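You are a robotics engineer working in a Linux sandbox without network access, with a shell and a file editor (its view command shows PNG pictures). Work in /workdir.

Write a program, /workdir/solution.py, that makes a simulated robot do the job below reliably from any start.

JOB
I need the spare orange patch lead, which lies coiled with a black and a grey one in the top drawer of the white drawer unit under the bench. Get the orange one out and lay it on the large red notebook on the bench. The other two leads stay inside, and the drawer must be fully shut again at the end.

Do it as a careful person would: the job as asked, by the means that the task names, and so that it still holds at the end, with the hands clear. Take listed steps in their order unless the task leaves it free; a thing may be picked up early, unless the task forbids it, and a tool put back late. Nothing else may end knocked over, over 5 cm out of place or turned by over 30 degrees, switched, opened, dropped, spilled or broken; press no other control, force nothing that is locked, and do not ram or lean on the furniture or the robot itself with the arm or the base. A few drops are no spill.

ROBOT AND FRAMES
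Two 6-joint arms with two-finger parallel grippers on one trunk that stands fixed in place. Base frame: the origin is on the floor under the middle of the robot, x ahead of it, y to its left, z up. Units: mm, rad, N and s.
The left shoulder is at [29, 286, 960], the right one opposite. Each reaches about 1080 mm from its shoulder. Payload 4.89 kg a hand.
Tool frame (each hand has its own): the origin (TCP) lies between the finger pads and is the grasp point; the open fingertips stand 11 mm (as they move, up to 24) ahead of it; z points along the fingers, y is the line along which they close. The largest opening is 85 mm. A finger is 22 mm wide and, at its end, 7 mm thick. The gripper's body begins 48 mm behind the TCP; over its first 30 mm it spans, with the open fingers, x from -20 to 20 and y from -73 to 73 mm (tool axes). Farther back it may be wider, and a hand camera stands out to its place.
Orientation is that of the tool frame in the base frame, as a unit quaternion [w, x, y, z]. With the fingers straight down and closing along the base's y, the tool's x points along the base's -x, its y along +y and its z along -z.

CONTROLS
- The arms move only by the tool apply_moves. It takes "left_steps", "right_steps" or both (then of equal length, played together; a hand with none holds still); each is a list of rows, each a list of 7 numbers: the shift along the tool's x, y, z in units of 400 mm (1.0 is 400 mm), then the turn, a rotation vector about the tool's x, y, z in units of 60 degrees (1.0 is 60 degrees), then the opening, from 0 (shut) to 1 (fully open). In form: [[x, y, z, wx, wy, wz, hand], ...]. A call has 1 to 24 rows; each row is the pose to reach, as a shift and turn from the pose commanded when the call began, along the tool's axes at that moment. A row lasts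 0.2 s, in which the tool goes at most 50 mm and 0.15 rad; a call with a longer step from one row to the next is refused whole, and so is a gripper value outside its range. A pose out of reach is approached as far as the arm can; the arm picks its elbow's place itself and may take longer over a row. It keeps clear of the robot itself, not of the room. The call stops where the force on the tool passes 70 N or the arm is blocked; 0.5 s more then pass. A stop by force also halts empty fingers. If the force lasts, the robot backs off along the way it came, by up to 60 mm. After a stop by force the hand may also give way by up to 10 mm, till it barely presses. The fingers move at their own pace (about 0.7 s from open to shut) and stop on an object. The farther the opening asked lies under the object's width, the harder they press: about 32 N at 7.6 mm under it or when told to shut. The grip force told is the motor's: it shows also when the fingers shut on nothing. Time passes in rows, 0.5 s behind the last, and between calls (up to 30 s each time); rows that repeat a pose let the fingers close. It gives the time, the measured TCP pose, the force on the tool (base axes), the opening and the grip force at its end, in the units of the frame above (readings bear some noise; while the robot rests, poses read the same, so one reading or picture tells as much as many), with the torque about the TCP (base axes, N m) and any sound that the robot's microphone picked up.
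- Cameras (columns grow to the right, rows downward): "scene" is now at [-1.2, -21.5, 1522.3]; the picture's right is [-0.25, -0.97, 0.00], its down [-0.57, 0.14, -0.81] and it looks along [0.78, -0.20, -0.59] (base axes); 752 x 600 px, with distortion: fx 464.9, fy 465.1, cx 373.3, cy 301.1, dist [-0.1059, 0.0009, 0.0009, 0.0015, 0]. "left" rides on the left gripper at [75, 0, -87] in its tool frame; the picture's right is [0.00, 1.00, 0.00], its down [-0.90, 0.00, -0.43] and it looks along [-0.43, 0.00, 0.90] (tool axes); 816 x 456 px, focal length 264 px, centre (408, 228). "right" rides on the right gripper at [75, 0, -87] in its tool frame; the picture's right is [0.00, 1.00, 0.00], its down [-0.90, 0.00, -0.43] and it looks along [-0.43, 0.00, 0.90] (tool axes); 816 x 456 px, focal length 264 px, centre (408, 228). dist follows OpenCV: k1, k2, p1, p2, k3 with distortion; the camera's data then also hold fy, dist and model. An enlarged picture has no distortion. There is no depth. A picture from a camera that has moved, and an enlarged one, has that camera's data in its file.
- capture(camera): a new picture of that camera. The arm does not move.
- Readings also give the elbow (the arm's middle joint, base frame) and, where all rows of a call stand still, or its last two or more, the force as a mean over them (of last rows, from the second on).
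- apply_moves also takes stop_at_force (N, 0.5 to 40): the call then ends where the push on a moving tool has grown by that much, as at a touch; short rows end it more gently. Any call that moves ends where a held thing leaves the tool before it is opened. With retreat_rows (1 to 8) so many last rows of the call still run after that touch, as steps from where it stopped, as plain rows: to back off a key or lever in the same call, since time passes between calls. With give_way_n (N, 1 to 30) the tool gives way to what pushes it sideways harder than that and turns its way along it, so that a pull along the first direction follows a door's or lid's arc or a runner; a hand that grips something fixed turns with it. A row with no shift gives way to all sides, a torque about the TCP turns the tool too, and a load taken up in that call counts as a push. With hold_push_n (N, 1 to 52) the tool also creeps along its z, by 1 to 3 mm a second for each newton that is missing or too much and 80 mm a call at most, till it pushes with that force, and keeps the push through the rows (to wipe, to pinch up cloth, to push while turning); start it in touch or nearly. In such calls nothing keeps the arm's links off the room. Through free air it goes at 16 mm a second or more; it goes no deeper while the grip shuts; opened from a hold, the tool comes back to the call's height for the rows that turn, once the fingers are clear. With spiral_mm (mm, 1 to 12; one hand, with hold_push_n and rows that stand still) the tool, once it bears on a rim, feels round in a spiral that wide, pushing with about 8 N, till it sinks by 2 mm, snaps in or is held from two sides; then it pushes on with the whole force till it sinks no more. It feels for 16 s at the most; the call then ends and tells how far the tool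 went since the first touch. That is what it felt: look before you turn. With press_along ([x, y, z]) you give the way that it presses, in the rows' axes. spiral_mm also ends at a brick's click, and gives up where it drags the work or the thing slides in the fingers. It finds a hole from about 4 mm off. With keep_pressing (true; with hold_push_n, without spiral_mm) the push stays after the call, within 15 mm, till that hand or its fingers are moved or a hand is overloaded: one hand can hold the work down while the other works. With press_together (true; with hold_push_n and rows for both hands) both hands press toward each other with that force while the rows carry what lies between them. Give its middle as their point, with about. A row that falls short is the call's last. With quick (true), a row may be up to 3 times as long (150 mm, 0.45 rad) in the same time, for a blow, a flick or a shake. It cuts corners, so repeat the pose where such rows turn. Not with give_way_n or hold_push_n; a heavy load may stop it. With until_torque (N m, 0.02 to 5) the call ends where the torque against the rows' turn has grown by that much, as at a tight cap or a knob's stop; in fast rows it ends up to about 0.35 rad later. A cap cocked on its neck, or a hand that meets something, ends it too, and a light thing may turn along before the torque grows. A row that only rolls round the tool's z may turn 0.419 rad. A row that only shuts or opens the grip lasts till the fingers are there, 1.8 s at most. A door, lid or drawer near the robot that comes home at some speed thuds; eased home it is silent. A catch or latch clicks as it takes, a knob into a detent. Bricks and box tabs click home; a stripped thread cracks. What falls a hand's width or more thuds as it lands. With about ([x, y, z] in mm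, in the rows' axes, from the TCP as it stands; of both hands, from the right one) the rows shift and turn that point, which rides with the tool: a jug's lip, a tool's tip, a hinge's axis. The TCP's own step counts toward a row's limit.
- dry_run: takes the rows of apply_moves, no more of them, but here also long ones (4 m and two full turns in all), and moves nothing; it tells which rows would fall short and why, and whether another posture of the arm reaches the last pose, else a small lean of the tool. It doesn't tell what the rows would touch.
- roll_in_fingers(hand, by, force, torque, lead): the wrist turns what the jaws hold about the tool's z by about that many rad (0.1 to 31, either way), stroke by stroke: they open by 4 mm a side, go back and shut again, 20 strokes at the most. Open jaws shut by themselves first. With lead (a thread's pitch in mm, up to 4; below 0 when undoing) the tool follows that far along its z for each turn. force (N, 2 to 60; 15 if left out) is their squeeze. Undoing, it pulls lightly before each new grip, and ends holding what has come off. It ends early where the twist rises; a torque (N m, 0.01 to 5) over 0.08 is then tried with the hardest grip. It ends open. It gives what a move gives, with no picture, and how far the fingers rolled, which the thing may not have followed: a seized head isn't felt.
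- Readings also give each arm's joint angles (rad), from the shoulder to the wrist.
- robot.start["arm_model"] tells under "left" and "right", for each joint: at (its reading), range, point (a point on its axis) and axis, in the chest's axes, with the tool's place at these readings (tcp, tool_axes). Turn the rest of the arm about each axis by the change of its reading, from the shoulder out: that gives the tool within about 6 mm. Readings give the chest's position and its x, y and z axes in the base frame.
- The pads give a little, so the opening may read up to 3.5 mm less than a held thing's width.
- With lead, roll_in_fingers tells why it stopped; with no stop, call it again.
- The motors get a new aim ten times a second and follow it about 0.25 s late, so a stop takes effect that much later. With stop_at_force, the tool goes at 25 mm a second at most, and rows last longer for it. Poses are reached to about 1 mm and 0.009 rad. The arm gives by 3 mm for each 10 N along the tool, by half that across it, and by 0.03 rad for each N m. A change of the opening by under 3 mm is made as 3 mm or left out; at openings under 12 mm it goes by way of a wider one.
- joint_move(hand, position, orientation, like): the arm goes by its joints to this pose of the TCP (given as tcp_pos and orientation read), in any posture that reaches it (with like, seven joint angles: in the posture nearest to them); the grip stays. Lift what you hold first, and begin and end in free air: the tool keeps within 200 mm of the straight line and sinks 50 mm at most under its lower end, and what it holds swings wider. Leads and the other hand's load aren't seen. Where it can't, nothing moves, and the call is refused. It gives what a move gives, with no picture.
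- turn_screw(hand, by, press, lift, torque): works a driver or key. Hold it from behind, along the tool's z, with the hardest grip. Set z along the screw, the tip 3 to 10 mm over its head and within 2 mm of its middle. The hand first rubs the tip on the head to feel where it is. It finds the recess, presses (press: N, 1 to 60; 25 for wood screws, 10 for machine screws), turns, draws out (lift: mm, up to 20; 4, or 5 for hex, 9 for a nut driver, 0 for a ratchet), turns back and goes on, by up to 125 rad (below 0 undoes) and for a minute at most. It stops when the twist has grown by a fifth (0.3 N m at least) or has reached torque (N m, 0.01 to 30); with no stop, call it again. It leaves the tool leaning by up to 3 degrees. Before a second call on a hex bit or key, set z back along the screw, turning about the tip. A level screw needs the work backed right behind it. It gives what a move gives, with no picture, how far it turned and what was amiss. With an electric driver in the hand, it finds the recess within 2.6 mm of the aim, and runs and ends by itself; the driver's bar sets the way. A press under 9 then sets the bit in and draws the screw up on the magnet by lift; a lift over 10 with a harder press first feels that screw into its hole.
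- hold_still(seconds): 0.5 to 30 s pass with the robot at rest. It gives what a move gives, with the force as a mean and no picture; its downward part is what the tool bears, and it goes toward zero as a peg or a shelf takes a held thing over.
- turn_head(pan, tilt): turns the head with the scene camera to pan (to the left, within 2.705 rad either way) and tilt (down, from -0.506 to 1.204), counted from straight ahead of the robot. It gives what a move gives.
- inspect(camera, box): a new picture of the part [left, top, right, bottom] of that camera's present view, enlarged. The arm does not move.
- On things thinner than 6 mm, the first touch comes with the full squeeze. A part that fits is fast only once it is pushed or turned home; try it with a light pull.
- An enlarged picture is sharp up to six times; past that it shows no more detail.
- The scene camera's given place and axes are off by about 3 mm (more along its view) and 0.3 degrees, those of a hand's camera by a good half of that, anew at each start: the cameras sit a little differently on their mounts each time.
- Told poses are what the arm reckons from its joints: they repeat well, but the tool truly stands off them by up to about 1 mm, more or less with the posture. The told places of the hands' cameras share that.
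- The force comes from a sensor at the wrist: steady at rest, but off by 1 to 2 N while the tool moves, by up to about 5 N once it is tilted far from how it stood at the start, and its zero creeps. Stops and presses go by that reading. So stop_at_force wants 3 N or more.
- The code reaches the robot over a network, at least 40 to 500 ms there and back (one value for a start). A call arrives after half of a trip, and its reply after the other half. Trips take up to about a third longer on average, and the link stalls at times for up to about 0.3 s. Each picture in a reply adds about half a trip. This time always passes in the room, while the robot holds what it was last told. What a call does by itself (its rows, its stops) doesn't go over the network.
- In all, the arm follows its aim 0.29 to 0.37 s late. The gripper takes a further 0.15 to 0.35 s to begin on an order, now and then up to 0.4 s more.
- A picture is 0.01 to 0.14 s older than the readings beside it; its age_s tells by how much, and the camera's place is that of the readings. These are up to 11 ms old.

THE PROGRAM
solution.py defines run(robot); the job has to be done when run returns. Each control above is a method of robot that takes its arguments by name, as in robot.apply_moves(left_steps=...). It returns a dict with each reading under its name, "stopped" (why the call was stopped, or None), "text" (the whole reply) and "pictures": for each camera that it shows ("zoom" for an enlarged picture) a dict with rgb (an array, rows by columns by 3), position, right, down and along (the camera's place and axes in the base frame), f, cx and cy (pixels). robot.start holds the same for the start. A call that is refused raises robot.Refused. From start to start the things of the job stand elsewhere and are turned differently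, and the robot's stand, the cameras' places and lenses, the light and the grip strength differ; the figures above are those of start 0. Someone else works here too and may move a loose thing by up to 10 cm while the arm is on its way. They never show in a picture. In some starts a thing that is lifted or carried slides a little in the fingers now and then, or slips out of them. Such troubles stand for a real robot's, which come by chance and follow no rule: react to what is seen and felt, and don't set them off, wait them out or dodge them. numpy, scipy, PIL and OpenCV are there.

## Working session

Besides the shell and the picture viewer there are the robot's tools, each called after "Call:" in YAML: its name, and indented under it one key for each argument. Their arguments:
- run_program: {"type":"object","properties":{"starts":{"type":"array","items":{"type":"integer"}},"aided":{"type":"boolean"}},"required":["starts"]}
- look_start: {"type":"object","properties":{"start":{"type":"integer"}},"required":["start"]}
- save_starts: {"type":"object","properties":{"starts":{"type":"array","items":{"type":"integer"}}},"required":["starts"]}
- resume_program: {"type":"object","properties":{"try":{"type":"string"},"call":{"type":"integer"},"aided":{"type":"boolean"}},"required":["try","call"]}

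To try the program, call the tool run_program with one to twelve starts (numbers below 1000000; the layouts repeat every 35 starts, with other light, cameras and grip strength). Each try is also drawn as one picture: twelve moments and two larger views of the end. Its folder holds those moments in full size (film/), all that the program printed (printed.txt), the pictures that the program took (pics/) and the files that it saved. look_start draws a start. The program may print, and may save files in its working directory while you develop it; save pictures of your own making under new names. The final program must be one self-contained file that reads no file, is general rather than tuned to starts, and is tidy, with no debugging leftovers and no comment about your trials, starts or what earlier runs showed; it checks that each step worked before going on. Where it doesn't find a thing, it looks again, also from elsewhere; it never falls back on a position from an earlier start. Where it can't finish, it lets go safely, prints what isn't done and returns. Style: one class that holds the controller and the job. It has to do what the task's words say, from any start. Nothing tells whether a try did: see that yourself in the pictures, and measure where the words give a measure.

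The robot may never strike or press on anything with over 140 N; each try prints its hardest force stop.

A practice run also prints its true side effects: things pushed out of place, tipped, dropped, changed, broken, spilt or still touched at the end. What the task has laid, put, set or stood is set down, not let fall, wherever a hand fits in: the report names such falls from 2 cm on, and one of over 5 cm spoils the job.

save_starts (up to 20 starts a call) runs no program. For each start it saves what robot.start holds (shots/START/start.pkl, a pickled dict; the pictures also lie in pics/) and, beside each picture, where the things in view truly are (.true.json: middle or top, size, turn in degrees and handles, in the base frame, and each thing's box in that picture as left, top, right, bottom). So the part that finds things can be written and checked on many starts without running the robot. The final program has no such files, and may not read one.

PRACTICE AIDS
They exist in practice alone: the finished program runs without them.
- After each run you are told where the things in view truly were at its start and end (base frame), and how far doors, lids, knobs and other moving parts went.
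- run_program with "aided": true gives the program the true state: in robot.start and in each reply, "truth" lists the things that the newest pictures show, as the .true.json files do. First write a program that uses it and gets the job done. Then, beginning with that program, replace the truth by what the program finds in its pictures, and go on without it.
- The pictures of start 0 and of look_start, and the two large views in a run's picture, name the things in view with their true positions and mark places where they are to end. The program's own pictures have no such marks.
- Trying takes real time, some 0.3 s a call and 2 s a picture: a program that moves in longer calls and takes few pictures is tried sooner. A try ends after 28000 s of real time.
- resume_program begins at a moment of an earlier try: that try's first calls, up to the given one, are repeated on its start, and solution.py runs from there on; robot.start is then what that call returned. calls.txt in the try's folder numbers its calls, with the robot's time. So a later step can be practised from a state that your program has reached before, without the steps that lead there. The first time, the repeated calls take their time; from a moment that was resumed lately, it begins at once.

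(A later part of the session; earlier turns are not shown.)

Call:
run_program:
  starts: [37,39,40,41,42,43,44,45,11,47,48,52]

```text
start 37: the program ran to its end; ended at 126 s after 95 calls; force stops 0; side effects: none; picture: runs/015_start37/film.png
truly, at the start (base frame, mm): notebook middle [947.0, 74.0, 766.0], turned 150.0 degrees; top pedestal drawer middle [1106.0, -70.0, 503.0], slid to 0.0 (shut 0.0, open 455.0)
truly, at the end (base frame, mm): coiled patch lead middle [944.0, 73.0, 782.0], turned -7.0 degrees; notebook middle [947.0, 74.0, 766.0], turned 150.0 degrees; top pedestal drawer middle [1106.0, -70.0, 503.0], slid to 0.0 (shut 0.0, open 455.0)
truly, parts that move: top pedestal drawer slides from 0 (shut) to 455 (open) mm: 0 at the start, 0 to 437 on the way, 0 at the end; middle pedestal drawer slides from 0 (shut) to 455 (open) mm: 0 at the start, 0 to 0 on the way, 0 at the end; ink pad lid turns from 0 (shut) to 115 (open) degrees: -0 at the start, -0 to -0 on the way, -0 at the end; pick tin lid turns from 0 (shut) to 115 (open) degrees: -0 at the start, -0 to -0 on the way, -0 at the end; chorus pedal footswitch slides from 0 (shut) to 4 (open) mm: -0 at the start, -0 to -0 on the way, -0 at the end; depth knob turns from 0 (shut) to 300 (open) degrees: 127 at the start, 127 to 127 on the way, 127 at the end; rate knob turns from 0 (shut) to 300 (open) degrees: 90 at the start, 90 to 90 on the way, 90 at the end
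Done: the orange lead lies on the red notebook and the drawer is shut.

start 39: the program ran to its end; ended at 130 s after 96 calls; force stops 0; side effects: none; picture: runs/015_start39/film.png
truly, at the start (base frame, mm): notebook middle [964.0, -28.0, 766.0], turned 115.0 degrees; top pedestal drawer middle [1106.0, -20.0, 503.0], slid to 0.0 (shut 0.0, open 455.0)
truly, at the end (base frame, mm): coiled patch lead middle [964.0, -26.0, 782.0], turned -44.0 degrees; notebook middle [964.0, -28.0, 766.0], turned 115.0 degrees; top pedestal drawer middle [1106.0, -20.0, 503.0], slid to -0.0 (shut 0.0, open 455.0)
truly, parts that move: top pedestal drawer slides from 0 (shut) to 455 (open) mm: 0 at the start, 0 to 436.9 on the way, -0 at the end; middle pedestal drawer slides from 0 (shut) to 455 (open) mm: 0 at the start, 0 to 0 on the way, 0 at the end; ink pad lid turns from 0 (shut) to 115 (open) degrees: -0 at the start, -0 to -0 on the way, -0 at the end; chorus pedal footswitch slides from 0 (shut) to 4 (open) mm: -0 at the start, -0 to -0 on the way, -0 at the end; depth knob turns from 0 (shut) to 300 (open) degrees: 127 at the start, 127 to 127 on the way, 127 at the end; rate knob turns from 0 (shut) to 300 (open) degrees: 90 at the start, 90 to 90 on the way, 90 at the end
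Done: the orange lead lies on the red notebook and the drawer is shut.

start 40: the program ran to its end; ended at 109 s after 85 calls; force stops 0; side effects: drawers drawer3 was changed; picture: runs/015_start40/film.png
truly, at the start (base frame, mm): notebook middle [951.0, -122.0, 766.0], turned 56.0 degrees; top pedestal drawer middle [1106.0, -120.0, 503.0], slid to 0.0 (shut 0.0, open 455.0)
truly, at the end (base frame, mm): coiled patch lead middle [954.0, -122.0, 782.0], turned 3.0 degrees; notebook middle [951.0, -122.0, 766.0], turned 56.0 degrees; top pedestal drawer middle [675.0, -120.0, 503.0], slid to 430.3 (shut 0.0, open 455.0)
truly, parts that move: top pedestal drawer slides from 0 (shut) to 455 (open) mm: 0 at the start, 0 to 430.3 on the way, 430.3 at the end; middle pedestal drawer slides from 0 (shut) to 455 (open) mm: 0 at the start, 0 to 0 on the way, 0 at the end; ink pad lid turns from 0 (shut) to 115 (open) degrees: -0 at the start, -0 to -0 on the way, -0 at the end; depth knob turns from 0 (shut) to 300 (open) degrees: 127 at the start, 127 to 127 on the way, 127 at the end; chorus pedal footswitch slides from 0 (shut) to 4 (open) mm: -0 at the start, -0 to -0 on the way, -0 at the end
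Stopped: the right arm has no clear way.
Not done: the top drawer is not fully shut.

start 41: the program ran to its end; ended at 125 s after 95 calls; force stops 0; side effects: none; picture: runs/015_start41/film.png
truly, at the start (base frame, mm): notebook middle [944.0, 95.0, 766.0], turned 157.0 degrees; top pedestal drawer middle [1106.0, -20.0, 503.0], slid to 0.0 (shut 0.0, open 455.0)
truly, at the end (base frame, mm): coiled patch lead middle [946.0, 93.0, 782.0], turned 143.0 degrees; notebook middle [944.0, 95.0, 766.0], turned 157.0 degrees; top pedestal drawer middle [1106.0, -20.0, 503.0], slid to -0.0 (shut 0.0, open 455.0)
truly, parts that move: top pedestal drawer slides from 0 (shut) to 455 (open) mm: 0 at the start, 0 to 434 on the way, -0 at the end; middle pedestal drawer slides from 0 (shut) to 455 (open) mm: 0 at the start, 0 to 0 on the way, 0 at the end; ink pad lid turns from 0 (shut) to 115 (open) degrees: -0 at the start, -0 to -0 on the way, -0 at the end; pick tin lid turns from 0 (shut) to 115 (open) degrees: -0 at the start, -0 to -0 on the way, -0 at the end; chorus pedal footswitch slides from 0 (shut) to 4 (open) mm: -0 at the start, -0 to -0 on the way, -0 at the end; depth knob turns from 0 (shut) to 300 (open) degrees: 127 at the start, 127 to 127 on the way, 127 at the end; rate knob turns from 0 (shut) to 300 (open) degrees: 90 at the start, 90 to 90 on the way, 90 at the end
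Done: the orange lead lies on the red notebook and the drawer is shut.

start 42: the program ran to its end; ended at 121 s after 96 calls; force stops 0; side effects: none; picture: runs/015_start42/film.png
truly, at the start (base frame, mm): notebook middle [931.0, -85.0, 766.0], turned -159.0 degrees; top pedestal drawer middle [1106.0, -120.0, 503.0], slid to 0.0 (shut 0.0, open 455.0)
truly, at the end (base frame, mm): coiled patch lead middle [927.0, -87.0, 782.0], turned -41.0 degrees; notebook middle [931.0, -85.0, 766.0], turned -159.0 degrees; top pedestal drawer middle [1106.0, -120.0, 503.0], slid to -0.0 (shut 0.0, open 455.0)
truly, parts that move: top pedestal drawer slides from 0 (shut) to 455 (open) mm: 0 at the start, 0 to 433.1 on the way, -0 at the end; middle pedestal drawer slides from 0 (shut) to 455 (open) mm: 0 at the start, 0 to 0 on the way, 0 at the end; ink pad lid turns from 0 (shut) to 115 (open) degrees: -0 at the start, -0 to -0 on the way, -0 at the end; chorus pedal footswitch slides from 0 (shut) to 4 (open) mm: -0 at the start, -0 to -0 on the way, -0 at the end; depth knob turns from 0 (shut) to 300 (open) degrees: 127 at the start, 127 to 127 on the way, 127 at the end
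Done: the orange lead lies on the red notebook and the drawer is shut.

start 43: the program ran to its end; ended at 126 s after 96 calls; force stops 0; side effects: none; picture: runs/015_start43/film.png
truly, at the start (base frame, mm): notebook middle [1011.0, -26.0, 766.0], turned 130.0 degrees; top pedestal drawer middle [1156.0, -70.0, 503.0], slid to 0.0 (shut 0.0, open 455.0)
truly, at the end (base frame, mm): coiled patch lead middle [1008.0, -27.0, 782.0], turned -9.0 degrees; notebook middle [1011.0, -26.0, 766.0], turned 130.0 degrees; top pedestal drawer middle [1156.0, -70.0, 503.0], slid to -0.0 (shut 0.0, open 455.0)
truly, parts that move: top pedestal drawer slides from 0 (shut) to 455 (open) mm: 0 at the start, 0 to 455 on the way, -0 at the end; middle pedestal drawer slides from 0 (shut) to 455 (open) mm: 0 at the start, 0 to 0 on the way, 0 at the end; ink pad lid turns from 0 (shut) to 115 (open) degrees: -0 at the start, -0 to -0 on the way, -0 at the end; pick tin lid turns from 0 (shut) to 115 (open) degrees: -0 at the start, -0 to -0 on the way, -0 at the end; chorus pedal footswitch slides from 0 (shut) to 4 (open) mm: -0 at the start, -0 to -0 on the way, -0 at the end; depth knob turns from 0 (shut) to 300 (open) degrees: 127 at the start, 127 to 127 on the way, 127 at the end; rate knob turns from 0 (shut) to 300 (open) degrees: 90 at the start, 90 to 90 on the way, 90 at the end
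Done: the orange lead lies on the red notebook and the drawer is shut.

start 44: the program ran to its end; ended at 124 s after 95 calls; force stops 0; side effects: none; picture: runs/015_start44/film.png
truly, at the start (base frame, mm): notebook middle [901.0, -135.0, 766.0], turned 60.0 degrees; top pedestal drawer middle [1056.0, -70.0, 503.0], slid to 0.0 (shut 0.0, open 455.0)
truly, at the end (base frame, mm): coiled patch lead middle [906.0, -132.0, 782.0], turned 85.0 degrees; notebook middle [901.0, -135.0, 766.0], turned 60.0 degrees; top pedestal drawer middle [1056.0, -70.0, 503.0], slid to 0.0 (shut 0.0, open 455.0)
truly, parts that move: top pedestal drawer slides from 0 (shut) to 455 (open) mm: 0 at the start, 0 to 383.5 on the way, 0 at the end; middle pedestal drawer slides from 0 (shut) to 455 (open) mm: 0 at the start, 0 to 0 on the way, 0 at the end; ink pad lid turns from 0 (shut) to 115 (open) degrees: -0 at the start, -0 to -0 on the way, -0 at the end
Done: the orange lead lies on the red notebook and the drawer is shut.

start 45: the program ran to its end; ended at 149 s after 95 calls; force stops 0; side effects: none; picture: runs/015_start45/film.png
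truly, at the start (base frame, mm): notebook middle [951.0, -76.0, 766.0], turned -154.0 degrees; top pedestal drawer middle [1106.0, -70.0, 503.0], slid to 0.0 (shut 0.0, open 455.0)
truly, at the end (base frame, mm): coiled patch lead middle [947.0, -78.0, 782.0], turned -39.0 degrees; notebook middle [951.0, -76.0, 766.0], turned -153.0 degrees; top pedestal drawer middle [1106.0, -70.0, 503.0], slid to 0.0 (shut 0.0, open 455.0)
truly, parts that move: top pedestal drawer slides from 0 (shut) to 455 (open) mm: 0 at the start, 0 to 434.6 on the way, 0 at the end; middle pedestal drawer slides from 0 (shut) to 455 (open) mm: 0 at the start, 0 to 0 on the way, 0 at the end; ink pad lid turns from 0 (shut) to 115 (open) degrees: -0 at the start, -0 to -0 on the way, -0 at the end; chorus pedal footswitch slides from 0 (shut) to 4 (open) mm: -0 at the start, -0 to -0 on the way, -0 at the end; depth knob turns from 0 (shut) to 300 (open) degrees: 127 at the start, 127 to 127 on the way, 127 at the end
Done: the orange lead lies on the red notebook and the drawer is shut.

start 11: the program ran to its end; ended at 153 s after 97 calls; force stops 0; side effects: none; picture: runs/015_start11/film.png
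truly, at the start (base frame, mm): notebook middle [1018.0, 29.0, 766.0], turned 71.0 degrees; top pedestal drawer middle [1156.0, -20.0, 503.0], slid to 0.0 (shut 0.0, open 455.0)
truly, at the end (base frame, mm): coiled patch lead middle [1016.0, 31.0, 782.0], turned -29.0 degrees; notebook middle [1018.0, 29.0, 766.0], turned 71.0 degrees; top pedestal drawer middle [1156.0, -20.0, 503.0], slid to 0.0 (shut 0.0, open 455.0)
truly, parts that move: top pedestal drawer slides from 0 (shut) to 455 (open) mm: 0 at the start, 0 to 455 on the way, 0 at the end; middle pedestal drawer slides from 0 (shut) to 455 (open) mm: 0 at the start, 0 to 0 on the way, 0 at the end; ink pad lid turns from 0 (shut) to 115 (open) degrees: -0 at the start, -0 to -0 on the way, -0 at the end; depth knob turns from 0 (shut) to 300 (open) degrees: 127 at the start, 127 to 127 on the way, 127 at the end; rate knob turns from 0 (shut) to 300 (open) degrees: 90 at the start, 90 to 90 on the way, 90 at the end; pick tin lid turns from 0 (shut) to 115 (open) degrees: -0 at the start, -0 to -0 on the way, -0 at the end; chorus pedal footswitch slides from 0 (shut) to 4 (open) mm: -0 at the start, -0 to -0 on the way, -0 at the end
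Done: the orange lead lies on the red notebook and the drawer is shut.

start 47: the program ran to its end; ended at 153 s after 96 calls; force stops 0; side effects: none; picture: runs/015_start47/film.png
truly, at the start (base frame, mm): notebook middle [923.0, 104.0, 766.0], turned -179.0 degrees; top pedestal drawer middle [1106.0, -20.0, 503.0], slid to 0.0 (shut 0.0, open 455.0)
truly, at the end (base frame, mm): coiled patch lead middle [930.0, 107.0, 782.0], turned 87.0 degrees; notebook middle [923.0, 104.0, 766.0], turned -179.0 degrees; top pedestal drawer middle [1106.0, -20.0, 503.0], slid to -0.0 (shut 0.0, open 455.0)
truly, parts that move: top pedestal drawer slides from 0 (shut) to 455 (open) mm: 0 at the start, 0 to 433 on the way, -0 at the end; middle pedestal drawer slides from 0 (shut) to 455 (open) mm: 0 at the start, 0 to 0 on the way, 0 at the end; ink pad lid turns from 0 (shut) to 115 (open) degrees: -0 at the start, -0 to -0 on the way, -0 at the end; depth knob turns from 0 (shut) to 300 (open) degrees: 127 at the start, 127 to 127 on the way, 127 at the end; pick tin lid turns from 0 (shut) to 115 (open) degrees: -0 at the start, -0 to -0 on the way, -0 at the end; rate knob turns from 0 (shut) to 300 (open) degrees: 90 at the start, 90 to 90 on the way, 90 at the end; chorus pedal footswitch slides from 0 (shut) to 4 (open) mm: -0 at the start, -0 to -0 on the way, -0 at the end
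Done: the orange lead lies on the red notebook and the drawer is shut.

start 48: the program ran to its end; ended at 128 s after 96 calls; force stops 0; side effects: none; picture: runs/015_start48/film.png
truly, at the start (base frame, mm): notebook middle [962.0, -187.0, 766.0], turned 123.0 degrees; top pedestal drawer middle [1106.0, -70.0, 503.0], slid to 0.0 (shut 0.0, open 455.0)
truly, at the end (base frame, mm): coiled patch lead middle [960.0, -192.0, 782.0], turned 40.0 degrees; notebook middle [962.0, -187.0, 766.0], turned 123.0 degrees; top pedestal drawer middle [1106.0, -70.0, 503.0], slid to 0.0 (shut 0.0, open 455.0)
truly, parts that move: top pedestal drawer slides from 0 (shut) to 455 (open) mm: 0 at the start, 0 to 431.5 on the way, 0 at the end; middle pedestal drawer slides from 0 (shut) to 455 (open) mm: 0 at the start, 0 to 0 on the way, 0 at the end; ink pad lid turns from 0 (shut) to 115 (open) degrees: -0 at the start, -0 to -0 on the way, -0 at the end
Done: the orange lead lies on the red notebook and the drawer is shut.

start 52: the program ran to its end; ended at 161 s after 96 calls; force stops 0; side effects: none; picture: runs/015_start52/film.png
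truly, at the start (base frame, mm): notebook middle [1033.0, 29.0, 766.0], turned 11.0 degrees; top pedestal drawer middle [1156.0, -120.0, 503.0], slid to 0.0 (shut 0.0, open 455.0)
truly, at the end (base frame, mm): coiled patch lead middle [1040.0, 28.0, 782.0], turned -39.0 degrees; notebook middle [1033.0, 29.0, 766.0], turned 11.0 degrees; top pedestal drawer middle [1156.0, -120.0, 503.0], slid to -0.0 (shut 0.0, open 455.0)
truly, parts that move: top pedestal drawer slides from 0 (shut) to 455 (open) mm: 0 at the start, 0 to 455 on the way, -0 at the end; middle pedestal drawer slides from 0 (shut) to 455 (open) mm: 0 at the start, 0 to 0 on the way, 0 at the end; ink pad lid turns from 0 (shut) to 115 (open) degrees: -0 at the start, -0 to -0 on the way, -0 at the end; pick tin lid turns from 0 (shut) to 115 (open) degrees: -0 at the start, -0 to -0 on the way, -0 at the end; depth knob turns from 0 (shut) to 300 (open) degrees: 127 at the start, 127 to 127 on the way, 127 at the end; chorus pedal footswitch slides from 0 (shut) to 4 (open) mm: -0 at the start, -0 to -0 on the way, -0 at the end; rate knob turns from 0 (shut) to 300 (open) degrees: 90 at the start, 90 to 90 on the way, 90 at the end
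Done: the orange lead lies on the red notebook and the drawer is shut.
```

```bash
cd /workdir && ls && cat build.sh && cat src/head.py src/motion.py
```

```text
arm_x.py
base_x.py
build.sh
fake.py
geo.py
kin.py
mont.py
pics
runs
shots
solution.py
src
start0
tb.py
tm.py
tm2.py
tmp
tn.py
tp.py
tq.py
tt.py
tv.py
tw.py
cd /workdir && cat src/head.py src/motion.py src/vision.py src/job.py > solution.py
"""Takes the orange patch lead out of the top drawer and lays it on the red notebook.

Lengths are in mm. A pose is a point and a matrix whose columns are the tool's axes.
"""
import itertools

import cv2
import numpy as np
from scipy import ndimage
from scipy.optimize import least_squares
from scipy.spatial.transform import Rotation

UP = np.array([0.0, 0.0, 1.0])
LEVEL = np.array([1.0, 1.0, 0.0])
SPINS = Rotation.from_euler("z", np.arange(0, 360, 10), degrees=True).as_matrix()
SPOKES = SPINS[:, :, 0]

# The robot.
HANDS = ("right", "left")
FULL_GAP = 85.0
FINGERTIP = 23.5
FINGER_WIDTH = 22.0
GIVE = 0.2  # mm for each newton
HAND_CAMERA = np.array([75.0, 0.0, -87.0])
HAND_CAMERA_AXES = np.array([[0.0, 1.0, 0.0], [-0.903, 0.0, -0.43], [-0.43, 0.0, 0.903]])
TRUNK = [((-150, -570, 725), (160, 570, 800)), ((-65, -65, 0), (65, 65, 1600))]
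LOOKOUT = {"right": np.array([560.0, -400.0, 1130.0]), "left": np.array([560.0, 400.0, 1130.0])}
AHEAD = np.array([900.0, 0.0, 750.0])  # where the search begins: arm's length, table height
HEAD_SWEEP = ((0.0, 0.9), (-0.15, 0.7), (0.0, 1.1), (-0.5, 0.9), (0.5, 0.9))

# The build of the things; the drawer's heights count from its bar.
BENCH_SLAB = 35.0
BENCH_LIP = 15.0
BENCH_FRAME = 95.0
PLINTH = 35.0
BAR_LENGTH = 170.0
BAR_THICKNESS = 12.0
BAR_STANDOFF = 36.0
UNIT_TOP = 85.0
FRONT_TOP = 56.0
FRONT_THICKNESS = 19.0
SIDE_TOP = 44.0
SIDE_INSET = 38.0
SIDE_THICKNESS = 13.0
DRAWER_FLOOR = -26.0
DRAWER_TRAVEL = 470.0
NOTEBOOK_SIZE = np.array([155.0, 210.0])
NOTEBOOK_THICKNESS = 13.0
COIL_RADIUS = 52.5
COIL_OUTSIDE = 60.0
COIL_HEIGHT = 18.0

# The way of working.
MARGIN = 12.0
NARROW_GAP = 38.0
HOVER = 40.0
HANDLE_DIP = np.radians(45)
NEAREST_HANDLE = 430.0
LEANS = np.radians([0, 14, -14, 28, -28, 42, 55])
ATTEMPTS = 10


def unit(vector):
    return vector / np.linalg.norm(vector, axis=-1, keepdims=True)


def dot(first, second):
    return np.sum(first * second, axis=-1)


def apart(first, second):
    """Distance as seen from above."""
    return np.linalg.norm((first - second)[..., :2], axis=-1)


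def turn(vector):
    return Rotation.from_rotvec(vector).as_matrix()


def turn_vector(matrix):
    return Rotation.from_matrix(matrix).as_rotvec()


def frame(z_axis, x_hint):
    """Axes with this z, and with x as near to the hint as it can be."""
    z_axis = unit(z_axis)
    x_axis = unit(x_hint - z_axis * (x_hint @ z_axis))
    return np.column_stack([x_axis, np.cross(z_axis, x_axis), z_axis])


class LeadJob:
    def __init__(self, robot):
        self.robot = robot
        self.state = robot.start
        self.last_picture = dict(robot.start["pictures"])
        self.arms = {hand: self.measure_arm(hand) for hand in HANDS}
        self.aim = {hand: self.pose(hand) for hand in HANDS}
        self.gap = {hand: FULL_GAP for hand in HANDS}
        self.load = {hand: [] for hand in HANDS}
        self.head = None
        self.axes = np.eye(3)
        self.bench = self.drawer = self.notebook = None
        self.tried_grips = []
        self.drawer_shut = True
        self.lead_laid = False

    # ------------------------------------------------------------------ arm model

    def measure_arm(self, hand):
        model = self.state["arm_model"][hand]
        joints, axes = np.array(model["point"]), np.array(model["axis"])
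        return {
            "side": 1 if hand == "right" else -1,
            "shoulder": joints[0] + self.state["chest position"],
            "upper": np.linalg.norm(np.cross(joints[3] - joints[1], axes[1])),
            "fore": np.linalg.norm(np.cross(joints[4] - joints[3], axes[1])),
            "offset": (joints[5] - joints[0]) @ axes[1],
            "crank": (joints[5] - joints[4]) @ axes[1],
            "neck": np.linalg.norm(np.cross(joints[6] - joints[5], axes[6])),
            "tool": abs((model["tcp"] - joints[5]) @ axes[6]),
            "range": np.delete(model["range"], 2, axis=0),
        }

    def posture(self, hand, points, frames):
        """Joint angles and the corners of the arm, from the elbow to the wrist, for each pose."""
        arm = self.arms[hand]
        side, upper, fore = arm["side"], arm["upper"], arm["fore"]
        tool_x, tool_z = frames[:, :, 0], frames[:, :, 2]
        wrist = points - arm["tool"] * tool_z
        x, y, _ = (wrist - arm["shoulder"]).T
        heading = np.arctan2(y, x) - np.arcsin(np.clip(arm["offset"] / np.hypot(x, y), -1, 1))
        outward = np.column_stack([np.cos(heading), np.sin(heading), 0 * heading])
        across = np.cross(UP, outward)
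        neck = unit(np.cross(tool_z, across))
        crank = wrist - arm["neck"] * neck
        cuff = crank - arm["crank"] * across
        out, up = dot(cuff - arm["shoulder"], outward), (cuff - arm["shoulder"])[:, 2]
        bend = np.arccos(np.clip((out**2 + up**2 - upper**2 - fore**2) / (2 * upper * fore), -1, 1))
        dip = np.arctan2(out, up) - np.arctan2(fore * np.sin(bend), upper + fore * np.cos(bend))
        angles = np.column_stack([
            side * heading, dip, bend,
            dip + bend + np.arctan2(neck[:, 2], dot(neck, outward)),
            np.arccos(side * dot(across, tool_z)),
            side * np.arctan2(-dot(np.cross(neck, tool_x), tool_z), -dot(neck, tool_x))])
        elbow = arm["shoulder"] + upper * (np.sin(dip)[:, None] * outward + np.outer(np.cos(dip), UP))
        return angles, (elbow, cuff, crank, wrist)

    def clearance(self, hand, points, frames):
        """Room left between arm and furniture at each pose; minus infinity if it is out of reach."""
        points, frames = np.reshape(points, (-1, 3)), np.reshape(frames, (-1, 3, 3))
        angles, (elbow, cuff, crank, wrist) = self.posture(hand, points, frames)
        tool_z = frames[:, :, 2]
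        links = [(elbow, cuff, 9), (cuff + 20 * unit(cuff - crank), crank, 5),
                 (crank + 25 * unit(crank - wrist), wrist, 5),
                 (wrist - 20 * tool_z, points - 90 * tool_z, 7)]
        centres = [centre for start, end, count in links for centre in np.linspace(start, end, count)]
        radii = [48.0] * len(centres)
        hand_parts = [((80, 0, -98), 30), ((0, 40, -60), 18), ((0, -40, -60), 18),
                      ((0, 32, -28), 8), ((0, -32, -28), 8), ((0, 22, 0), 0), ((0, -22, 0), 0)]
        for place, radius in hand_parts + [(place, 0) for place in self.load[hand]]:
            centres.append(points + frames @ np.asarray(place, float))
            radii.append(radius)
        centres, radii = np.stack(centres, axis=1), np.array(radii)
        room = np.full(len(points), np.inf)
        for places, boxes, margin in ((centres, TRUNK, 0), (centres @ self.axes, self.furniture(), MARGIN)):
            for low, high in boxes:
                distance = np.linalg.norm(places - np.clip(places, low, high), axis=2)
                room = np.minimum(room, (distance - radii).min(axis=1) - margin)
        low, high = self.arms[hand]["range"].T
        reached = np.all((angles > low + 0.03) & (angles < high - 0.03), axis=1) & (angles[:, 2] > 0.25)
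        return np.where(reached, room, -np.inf)

    # ------------------------------------------------------------------ motion

    def line(self, hand, start, end, step):
        """Poses, one a row, along a straight line, rolled the way round that the wrist allows."""
        swing = turn_vector(start[1].T @ end[1])

        def sample(count):
            parts = np.linspace(0, 1, count + 1)[:, None]
            points, frames = start[0] + parts * (end[0] - start[0]), start[1] @ turn(parts * swing)
            roll = self.posture(hand, points, frames)[0][:, 5]
            if np.abs(np.unwrap(roll)).max() > np.pi:
                extra = np.linspace(roll[0], roll[-1], count + 1) - roll
                frames = frames @ turn(np.outer(self.arms[hand]["side"] * extra, UP))
            return points, frames

        _, frames = sample(30)
        turning = 30 * np.linalg.norm(turn_vector(frames[:-1].mT @ frames[1:]), axis=1).max()
        count = max(np.linalg.norm(end[0] - start[0]) / step, turning / 0.14, 1)
        return list(zip(*sample(int(np.ceil(count)))))[1:]

    def route(self, hand, start, end, step):
        """Poses on a clear way between two poses, round the bench's edge if need be, or None."""
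        ways = [[]]
        if self.bench is not None:
            ways += [[self.backed(end, back)] for back in (110, 170)]
            ways += [[self.backed(start, back), self.backed(start, back, self.bench["top"] + rise),
                      self.backed(end, back, self.bench["top"] + rise), self.backed(end, back)]
                     for rise in (65, 120, 200) for back in (130, 180, 240)]
        at_ends = self.clearance(hand, *zip(start, end))
        least = min(0.0, max(at_ends[0] - 2, -3 * MARGIN), max(at_ends[1] - 2, -MARGIN))
        wanted = max(least, min(8.0, at_ends.min() - 2))
        best = None
        for way in ways:
            stops = [start, *way, end]
            poses = [pose for leg in zip(stops, stops[1:]) for pose in self.line(hand, *leg, step)]
            room = self.clearance(hand, *zip(*poses)).min()
            if room >= wanted:
                return poses
            if room >= least:
                best, least = poses, room
        return best

    def backed(self, pose, back, height=0.0):
        """The pose drawn out from under the bench's edge and raised to at least this height."""
        ahead, left, up = pose[0] @ self.axes
        if up < self.bench["top"]:
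            retreat = max(0.0, ahead - (self.bench["edge"] - back))
            ahead, up = ahead - retreat, up + 0.3 * retreat
        return self.axes @ (ahead, left, max(up, height)), pose[1]

    def pose(self, hand):
        orientation = Rotation.from_quat(self.state[f"{hand}_orientation"], scalar_first=True)
        return np.array(self.state[f"{hand}_tcp_pos"]), orientation.as_matrix()

    def force(self, hand):
        return np.array(self.state[f"{hand}_ft_force"])

    def opening(self, hand):
        return self.state[f"{hand}_opening"]

    def play(self, hand, poses, **options):
        """Takes the hand through the poses; returns why it was stopped, or None."""
        for first in range(0, len(poses), 24):
            batch = poses[first:first + 24]
            origin, axes = self.aim[hand]
            rows = [np.r_[(point - origin) @ axes / 400, turn_vector(axes.T @ to) / (np.pi / 3),
                          self.gap[hand] / FULL_GAP].tolist() for point, to in batch]
            self.state = self.robot.apply_moves(**{f"{hand}_steps": rows}, **options)
            reached, stopped = self.pose(hand), self.state["stopped"]
            point, to = batch[-1]
            if stopped and "as much as was asked" in stopped:
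                way = unit(point - origin)
                self.aim[hand] = (origin + way * ((reached[0] - origin) @ way), to)
            else:
                self.aim[hand] = reached if stopped else (point, to)
            if stopped:
                return stopped
        return None

    def shift(self, hand, offset, step=20.0, **options):
        point, axes = self.aim[hand]
        return self.play(hand, self.line(hand, (point, axes), (point + offset, axes), step), **options)

    def travel(self, hand, point, axes, step=45.0):
        start = self.aim[hand]
        if np.linalg.norm(point - start[0]) < 0.2 and np.allclose(axes, start[1], atol=0.002):
            return
        poses = self.route(hand, start, (point, axes), step)
        if poses is None:
            raise RuntimeError(f"the {hand} arm has no clear way")
        stopped = self.play(hand, poses + poses[-1:])
        if stopped:
            raise RuntimeError(stopped)

    def set_gap(self, hand, gap):
        self.gap[hand] = gap
        self.play(hand, [self.aim[hand]] * 2)

    def watch(self, hand, target):
        """Parks the hand beside the work, with the target in view between the open fingers."""
        axes = frame(target - LOOKOUT[hand], -UP) @ turn((0, 0.2, 0))
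        point, now = self.aim[hand]
        if np.linalg.norm(point - LOOKOUT[hand]) > 10 or np.linalg.norm(turn_vector(now.T @ axes)) > 0.1:
            self.travel(hand, LOOKOUT[hand], axes)
        if self.gap[hand] < FULL_GAP:
            self.set_gap(hand, FULL_GAP)
```

```bash
cd /workdir && cat src/job.py
```

```text
    # ------------------------------------------------------------------ looking

    def look_around(self):
        """Pictures from the head, turned a new way for each."""
        for pan, tilt in HEAD_SWEEP:
            if self.head != (pan, tilt):
                self.state = self.robot.turn_head(pan=pan, tilt=tilt)
                self.head = (pan, tilt)
            yield self.capture("scene")

    def views(self, target, radius, busy=None):
        """Close-ups of a place from the head and from each hand that isn't busy."""
        free = [hand for hand in HANDS if hand != busy]
        for hand in free:
            self.watch(hand, target)
        return [self.close_up(camera, target, radius) for camera in ("scene", *free)]

    def park(self):
        for hand in HANDS:
            if np.linalg.norm(self.aim[hand][0] - LOOKOUT[hand]) > 10:
                self.watch(hand, AHEAD if self.notebook is None else self.notebook["centre"])

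    def find_notebook(self):
        guess = AHEAD if self.notebook is None else self.notebook["centre"]
        for picture in self.look_around():
            rough = self.spot_notebook(picture, guess[2], 0.25)
            views = self.views(guess, 350) if rough is None else self.views(rough["centre"], 190)
            seen = [(view, self.spot_notebook(view, guess[2], 0.2)) for view in views]
            seen = sorted((pair for pair in seen if pair[1]), key=lambda pair: -pair[1]["fill"])
            for group in (*itertools.combinations(seen, 3), *itertools.combinations(seen, 2)):
                sightings = [(view, notebook["centre"]) for view, notebook in group]
                centre = self.crossing(sightings)
                spread = max(apart(self.along_sight(*sighting, centre, UP), centre) for sighting in sightings)
                self.log("notebook", centre, group[0][1]["size"], len(group), spread, rough is None)
                if spread < 20 and (self.notebook is None or abs(centre[2] - guess[2]) < 12):
                    self.notebook = group[0][1] | {"centre": centre}
                    return
        raise RuntimeError("the red notebook is not in sight")

    def follow_notebook(self, busy):
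        """Takes note if the notebook has been moved, though the busy arm may hide a part of it."""
        centre = self.notebook["centre"]
        seen = [self.spot_notebook(view, centre[2], 0.15) for view in self.views(centre, 260, busy)]
        nearest = min(filter(None, seen), key=lambda notebook: apart(notebook["centre"], centre), default=None)
        self.log("follow", *[n and (n["centre"] - centre)[:2] for n in seen])
        if nearest and apart(nearest["centre"], centre) > 18:
            self.notebook = nearest

    def find_furniture(self):
        for picture in self.look_around():
            for rough in self.spot_fronts(picture):
                view = self.close_up("scene", rough["foot"] + 0.65 * rough["height"] * UP, 400)
                front = (self.spot_fronts(view) or [rough])[0]
                front["axes"] = self.level_axes(view, front)
                bars = self.spot_bars(view, front)
                if len(bars) >= 2 and bars[0][2] > front["height"] - 100:
                    self.axes = front["axes"]
                    top = self.notebook["centre"][2] - NOTEBOOK_THICKNESS / 2
                    self.bench = {"top": top, "edge": self.spot_bench_edge(picture, bars[0], top)}
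                    self.drawer = {"bar": bars[0], "width": front["width"], "out": 0.0,
                                   "hand": "right" if bars[0][1] < 50 else "left"}
                    self.log("unit", bars[0], len(bars), front["width"], front["height"], np.degrees(self.axes[1, 0]), *self.bench.values(), self.head)
                    return
        raise RuntimeError("the drawer unit is not in sight")

    def furniture(self):
        """Boxes, in the furniture's axes, that the arms keep clear of."""
        if self.bench is None:
            return []
        far, edge, top = 3000.0, self.bench["edge"], self.bench["top"]
        half, out = self.drawer["width"] / 2, self.drawer["out"]
        lid = ((0, -half, FRONT_TOP), (far, half, UNIT_TOP))
        front = ((-out, -half, -far), (FRONT_THICKNESS - out, half, FRONT_TOP))
        floor = ((-out, -half, -far), (far, half, DRAWER_FLOOR))
        sides = [((-out, left, -far), (far, left + SIDE_THICKNESS, SIDE_TOP))
                 for left in (SIDE_INSET - half, half - SIDE_INSET - SIDE_THICKNESS)]
        face = self.drawer["bar"] @ self.axes + (BAR_STANDOFF, 0, 0)
        return [((edge, -far, top - BENCH_SLAB), (far, far, top)),
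                ((edge + BENCH_LIP, -far, top - BENCH_FRAME), (far, far, top)),
                *(face + np.array([lid, front, floor, *sides]))]

    def find_lead(self):
        """The orange coil, be it on the bench or in the drawer, and the other coils near it."""
        levels = [self.notebook["centre"] + COIL_HEIGHT / 2 * UP,
                  self.drawer["bar"] - 150 * self.axes[:, 0] + (DRAWER_FLOOR + COIL_HEIGHT / 2) * UP]
        spotted = ((rough, 120) for picture in self.look_around() for level in levels
                   for rough in self.spot_rings(picture, self.orangeness(picture), level, 300, 0.55)[:1])
        for guess, reach in itertools.chain(spotted, ((level, 300) for level in levels)):
            lead = self.measure_lead(guess, reach=reach)
            if lead is not None:
                view = self.close_up("scene", lead["centre"], 260)
                rings = self.spot_rings(view, self.darkness(view), lead["centre"], 260, 0.7)
                self.log("others", *[ring[:2] for ring in rings])
                return lead | {"others": [ring for ring in rings if apart(ring, lead["centre"]) > 40]}
        raise RuntimeError("the orange lead is not in sight")

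    def measure_lead(self, guess, busy=None, reach=120):
        """The orange coil near the guess as all cameras see it, or None."""
        views = self.views(guess, reach, busy) + ([self.capture(busy)] if busy else [])
        for view in reversed(views):
            for rough in self.spot_rings(view, self.orangeness(view), guess, reach, 0.4)[:1]:
                lead = self.fit_ring(views, rough)
                self.log("lead", rough, lead and lead["centre"], lead and lead["normal"][:2] * 57, self.dbg)
                if lead is not None:
                    return lead
        return None

    # ------------------------------------------------------------------ the drawer

    def handle(self):
        return self.drawer["bar"] - self.drawer["out"] * self.axes[:, 0]

    def handle_axes(self, dip=HANDLE_DIP, swing=-0.26):
        """Tool axes that point down at the drawer's front, with the jaws across the bar."""
        inward, left, _ = self.axes.T
        side = self.arms[self.drawer["hand"]]["side"]
        return frame(np.cos(dip) * inward - np.sin(dip) * UP, -side * left) @ turn((0, swing, 0))

    def sight_handle(self, dip):
        """Looks at the shut drawer's bar from this angle; gives the picture and the point seen."""
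        hand, bar, axes = self.drawer["hand"], self.drawer["bar"], self.handle_axes(swing=0.17)
        eye = bar - 290 * self.handle_axes(dip, 0)[:, 2]
        self.travel(hand, eye - axes @ HAND_CAMERA, axes)
        if self.gap[hand] < FULL_GAP:
            self.set_gap(hand, FULL_GAP)
        picture = self.close_up(hand, bar, 150)
        return picture, self.spot_bar(picture, bar, self.axes, 40)

    def measure_handle(self):
        """Fixes the shut drawer's bar by lines of sight from above and from in front."""
        for dips in np.radians([(45, 8), (40, 0), (34, 4)]):
            sightings = [self.sight_handle(dip) for dip in dips]
            if any(seen is None for _, seen in sightings):
                continue
            correction = self.crossing(sightings) - self.drawer["bar"]
            if np.linalg.norm(correction) < 60:
                self.bench["edge"] += min(0.0, correction @ self.axes[:, 0])
                self.drawer["bar"] = self.drawer["bar"] + correction
                self.log("bar", self.drawer["bar"], self.dbg)
                return
        raise RuntimeError("the top drawer's handle is not in sight")

    def note_opening(self, picture, seen):
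        """Takes from a sighting of its bar how far the drawer stands out."""
        if seen is not None:
            bar = self.along_sight(picture, seen, self.drawer["bar"], UP)
            self.drawer["out"] = max((self.drawer["bar"] - bar) @ self.axes[:, 0], 0.0)
        self.log("opening", self.drawer["out"], seen is not None and self.dbg)

    def look_for_handle(self):
        hand = self.drawer["hand"]
        self.watch(hand, self.handle())
        picture = self.close_up(hand, self.handle(), 220)
        self.note_opening(picture, self.spot_bar(picture, self.handle(), self.axes, 90))

    def pass_over_handle(self):
        """Stands the hand steeply over the bar if that is too near the trunk to come at it straight."""
        if self.drawer["out"] > 250:
            point = self.handle() + 20 * self.axes[:, 0] + 110 * UP
            self.travel(self.drawer["hand"], point, self.handle_axes(HANDLE_DIP + 0.35), 35)

    def holds_handle(self):
        return abs(self.opening(self.drawer["hand"]) - BAR_THICKNESS) < 4

    def grip_handle(self):
        """Shuts the fingers on the bar and eases the strain; tells whether they hold it."""
        hand, axes = self.drawer["hand"], self.handle_axes()
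        self.gap[hand] = NARROW_GAP
        self.pass_over_handle()
        self.travel(hand, self.handle() - 35 * axes[:, 2], axes, 25)
        free = self.force(hand)
        if not self.shift(hand, 35 * axes[:, 2], 5, stop_at_force=8):
            self.set_gap(hand, 0.0)
        self.log("handle", self.opening(hand), self.force(hand) - free)
        if self.holds_handle():
            self.shift(hand, GIVE * (self.force(hand) - free) * UP)
        return self.holds_handle()

    def release_handle(self):
        hand = self.drawer["hand"]
        self.set_gap(hand, NARROW_GAP)
        self.shift(hand, -35 * self.aim[hand][1][:, 2])
        self.pass_over_handle()

    def slide_drawer(self, out, step, **options):
        """Slides the held drawer till it stands so far out; tells whether it got there."""
        hand, inward = self.drawer["hand"], self.axes[:, 0]
        stopped = self.shift(hand, (self.drawer["out"] - out) * inward, step, **options)
        self.drawer["out"] = (self.drawer["bar"] - self.aim[hand][0]) @ inward
        self.log("slide", self.drawer["out"], self.force(hand), self.opening(hand), stopped and stopped[30:70])
        return not stopped

    def open_drawer(self):
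        wide = min(DRAWER_TRAVEL, self.drawer["bar"][0] - NEAREST_HANDLE)
        for _ in range(3):
            if self.grip_handle():
                self.drawer_shut = False
                if (self.slide_drawer(min(self.drawer["out"] + 30, wide - 45), 5, stop_at_force=30)
                        and self.slide_drawer(wide - 45, 18)):
                    self.slide_drawer(wide, 4, stop_at_force=12)
            opened = self.holds_handle() and self.drawer["out"] > wide - 50
            self.release_handle()
            if opened:
                return
            if self.drawer_shut:
                self.measure_handle()
            elif self.drawer["out"] > 15:
                self.look_for_handle()
        raise RuntimeError("the drawer does not open")

    def shut_drawer(self):
        for _ in range(4):
            if self.grip_handle():
                if self.drawer["out"] < 50 or (self.slide_drawer(self.drawer["out"] - 20, 5, stop_at_force=25)
                                               and self.slide_drawer(25, 18)):
                    self.slide_drawer(-12, 2, stop_at_force=14)
            self.release_handle()
            if self.drawer["out"] > 30:
                self.look_for_handle()
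                continue
            self.note_opening(*self.sight_handle(HANDLE_DIP))
            if self.drawer["out"] < 3.5:
                self.drawer_shut = True
                return
        raise RuntimeError("the drawer does not shut")

    # ------------------------------------------------------------------ the lead

    def layings(self, hand, offset, axes):
        """Poses that hold a coil, gripped so, over the notebook or short of it, with rolls and costs."""
        middle = self.notebook["centre"] + (COIL_HEIGHT / 2 + HOVER) * UP
        homeward = unit((self.arms[hand]["shoulder"] - middle) * LEVEL)
        short = np.repeat([0, 6, 12, 18, 26, 36, 50, 70, 100, 140], len(SPINS))
        spins = np.resize(SPINS, (len(short), 3, 3))
        centres = middle + np.outer(short, homeward)
        points, frames = centres + spins @ offset, spins @ axes
        angles = self.posture(hand, points, frames)[0]
        stretch = np.maximum(0.7 - angles[:, 2], 0)
        costs = short + 10 * stretch + 0.03 * (points - centres) @ self.axes[:, 0]
        possible = ((centres @ self.axes[:, 0] > self.bench["edge"] + 40) | (short == 0)) \
            & (self.clearance(hand, points, frames) >= 0) \
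            & np.isfinite(self.clearance(hand, points - HOVER * UP, frames))
        return points, frames, angles[:, 5], np.where(possible, costs, np.inf)

    @staticmethod
    def twist_cost(twists):
        return np.where(np.abs(twists) < 2.6, twists**2, np.inf)

    def plan_grip(self, lead):
        """The hand, the TCP's offset from the coil's middle and the tool's axes of the best grip.

        The fingers straddle the coil's wall. The tool leans along the wall where the furniture
        is in the way or the notebook would be out of reach.
        """
        plans = []
        for hand, lean, side in itertools.product(HANDS, LEANS, (1, -1)):
            axes = frame(np.array([np.sin(lean), 0, -np.cos(lean)]), SPOKES[0])
            height = FINGERTIP * np.cos(lean) + FINGER_WIDTH / 2 * abs(np.sin(lean)) - COIL_HEIGHT / 2
            offset = np.array([-0.6 * FINGERTIP * np.sin(lean), side * COIL_RADIUS, height])
            offsets, frames = SPINS @ offset, SPINS @ axes
            points = lead["centre"] + offsets
            room = np.minimum(*(self.clearance(hand, points + rise * UP, frames) for rise in (0, HOVER)))
            costs = 30 * lean**2 + 5 * abs(lean) + np.interp(room, (-8, 0, 10), (150, 8, 0), np.inf)
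            outer_fingers = lead["centre"] + offsets * (1 + 0.6 * NARROW_GAP / COIL_RADIUS)
            for other in lead["others"]:
                costs += np.interp(apart(outer_fingers, other) - COIL_OUTSIDE, (10, 20, 40), (200, 10, 0))
            for tried in self.tried_grips:
                costs += np.interp(np.linalg.norm(points - tried, axis=1), (0, 30), (6, 0))
            _, _, rolls, laying_costs = self.layings(hand, offset, axes)
            twists = self.posture(hand, points, frames)[0][:, 5, None] - rolls
            costs += (laying_costs + self.twist_cost(twists)).min(axis=1)
            plans.append((costs.min(), hand, offsets[costs.argmin()], frames[costs.argmin()]))
        cost, *plan = min(plans, key=lambda plan: plan[0])
        if not np.isfinite(cost):
            raise RuntimeError("the orange lead is out of reach")
        self.log("plan", cost, plan[0], plan[1], "lean", np.degrees(np.arcsin(plan[2][2, 0])))
        return plan

    def touch_down(self, hand, depth, force):
        """Lowers the hand till it touches, about so far down; gives how much deeper that was."""
        point, axes = self.aim[hand]
        depths = np.r_[np.arange(5, depth - 12, 5), depth + np.arange(-12, 16, 2), np.arange(depth + 16, 350, 3)]
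        poses = [(point - down * UP, axes) for down in depths]
        clear = np.logical_and.accumulate(self.clearance(hand, *zip(*poses)) > -MARGIN)
        self.play(hand, poses[:clear.sum()], stop_at_force=force)
        self.log("touch", point[2] - self.aim[hand][0][2] - depth, self.pose(hand)[0], self.force(hand))
        return point[2] - self.aim[hand][0][2] - depth

    def holds_lead(self, hand):
        return self.gap[hand] == 0 and 3 < self.opening(hand) < 28

    def pick_lead(self, lead, hand, offset, axes):
        """Grips and lifts the coil; gives its middle in the tool's frame."""
        self.gap[hand] = NARROW_GAP
        self.travel(hand, lead["centre"] + offset + HOVER * UP, axes)
        seen = self.measure_lead(lead["centre"], hand)
        if seen is None or np.linalg.norm(seen["centre"] - lead["centre"]) > 12:
            raise RuntimeError("the orange lead is no longer where it was")
        self.tried_grips.append(seen["centre"] + offset)
        self.shift(hand, (seen["centre"] - lead["centre"]) * LEVEL)
        if self.touch_down(hand, HOVER + (lead["centre"] - seen["centre"])[2], 4) < -10:
            raise RuntimeError("the fingers came down on something")
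        self.shift(hand, UP)
        self.set_gap(hand, 0.0)
        gripped = (seen["centre"] - self.aim[hand][0]) @ axes
        self.log("grip", self.opening(hand), self.force(hand))
        if not self.holds_lead(hand) or self.shift(hand, HOVER * UP, 8):
            raise RuntimeError("the orange lead did not come up with the fingers")
        held = self.check_hold(hand, gripped)
        if np.linalg.norm(held - gripped) > 16:
            raise RuntimeError("the orange lead hangs loosely in the fingers")
        return held

    def check_hold(self, hand, held):
        """Sees how the coil sits in the fingers; gives its middle in the tool's frame."""
        point, axes = self.aim[hand]
        lead = self.measure_lead(point + axes @ held, hand) if self.holds_lead(hand) else None
        if lead is None:
            raise RuntimeError("the orange lead does not sit in the fingers")
        rim = lead["centre"] + COIL_OUTSIDE * SPOKES[::3] @ frame(lead["normal"], SPOKES[0]).T
        self.load[hand] = list((rim - COIL_HEIGHT / 2 * UP - point) @ axes)
        self.log("hold", (lead["centre"] - point) @ axes - held, self.opening(hand))
        return (lead["centre"] - point) @ axes

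    def over_notebook(self, hand, held):
        """The pose that holds the coil over its place."""
        point, axes = self.aim[hand]
        sag = held @ axes[2] - COIL_HEIGHT / 2 - min(self.load[hand] @ axes[2])
        points, frames, rolls, costs = self.layings(hand, sag * UP - axes @ held, axes)
        costs += self.twist_cost(self.posture(hand, point[None], axes[None])[0][0, 5] - rolls)
        if not np.isfinite(costs.min()):
            raise RuntimeError("the notebook is out of reach")
        self.log("lay", costs.min(), points[costs.argmin()])
        return points[costs.argmin()], frames[costs.argmin()]

    def carry_lead(self, hand, held):
        """Brings the coil over the notebook, looking again at both on arrival."""
        for _ in range(4):
            point, axes = self.over_notebook(hand, held)
            way = np.linalg.norm(point - self.aim[hand][0])
            self.travel(hand, point, axes, 25)
            if way < 20:
                return
            self.follow_notebook(hand)
            held = self.check_hold(hand, held)

    def set_down(self, hand):
        """Lowers what the hand holds till it rests, lets go and rises clear of it."""
        self.load[hand] = []
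        if self.gap[hand] == 0 and self.opening(hand) > 3:
            self.touch_down(hand, HOVER, 7)
        self.set_gap(hand, NARROW_GAP)
        point, axes = self.aim[hand]
        if self.clearance(hand, point + HOVER * UP, axes)[0] > -MARGIN:
            self.shift(hand, HOVER * UP, 12)

    def overhang(self, lead):
        """How far the coil stands out over the notebook's edge."""
        offset = (lead["centre"] - self.notebook["centre"]) @ self.notebook["axes"]
        if not 0 < offset[2] < 30:
            return np.inf
        return np.max(np.abs(offset[:2]) + COIL_OUTSIDE - self.notebook["size"] / 2)

    def move_lead(self):
        """Lays the orange lead on the notebook from wherever it is, till it is seen to lie there."""
        self.lead_laid, layings = False, 0
        for attempts_left in range(ATTEMPTS, -1, -1):
            self.park()
            self.find_notebook()
            lead = self.find_lead()
            self.log("overhang", self.overhang(lead))
            self.lead_laid = self.overhang(lead) < (8 if layings < 3 else COIL_OUTSIDE / 2)
            if self.lead_laid or not attempts_left:
                return
            hand, offset, axes = self.plan_grip(lead)
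            try:
                self.carry_lead(hand, self.pick_lead(lead, hand, offset, axes))
                layings += 1
            except RuntimeError as trouble:
                print(f"Trying again: {trouble}.")
            finally:
                self.set_down(hand)

    # ------------------------------------------------------------------ the job

    def log(self, *what):
        np.set_printoptions(suppress=True, precision=1, linewidth=200)
        print("%.0f" % self.state["t"], *[round(float(w), 1) if isinstance(w, (float, np.floating)) else w for w in what], file=open("log.txt", "a"))

    def attempt(self, *steps):
        """Takes the steps in their order, up to one that fails."""
        try:
            for step in steps:
                step()
        except (RuntimeError, self.robot.Refused) as trouble:
            print(f"Stopped: {trouble}.")

    def run(self):
        self.attempt(self.park, self.find_notebook, self.find_furniture, self.measure_handle,
                     self.open_drawer, self.move_lead)
        if not self.drawer_shut:
            self.attempt(self.shut_drawer)
        if self.drawer is not None and self.gap[self.drawer["hand"]] == 0:
            self.attempt(self.release_handle)
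        if self.lead_laid:
            self.attempt(self.move_lead)
        self.attempt(self.park)
        if not self.lead_laid:
            print("Not done: the orange lead is not seen on the red notebook.")
        if not self.drawer_shut:
            print("Not done: the top drawer is not fully shut.")
        if self.lead_laid and self.drawer_shut:
            print("Done: the orange lead lies on the red notebook and the drawer is shut.")


def run(robot):
    LeadJob(robot).run()
```

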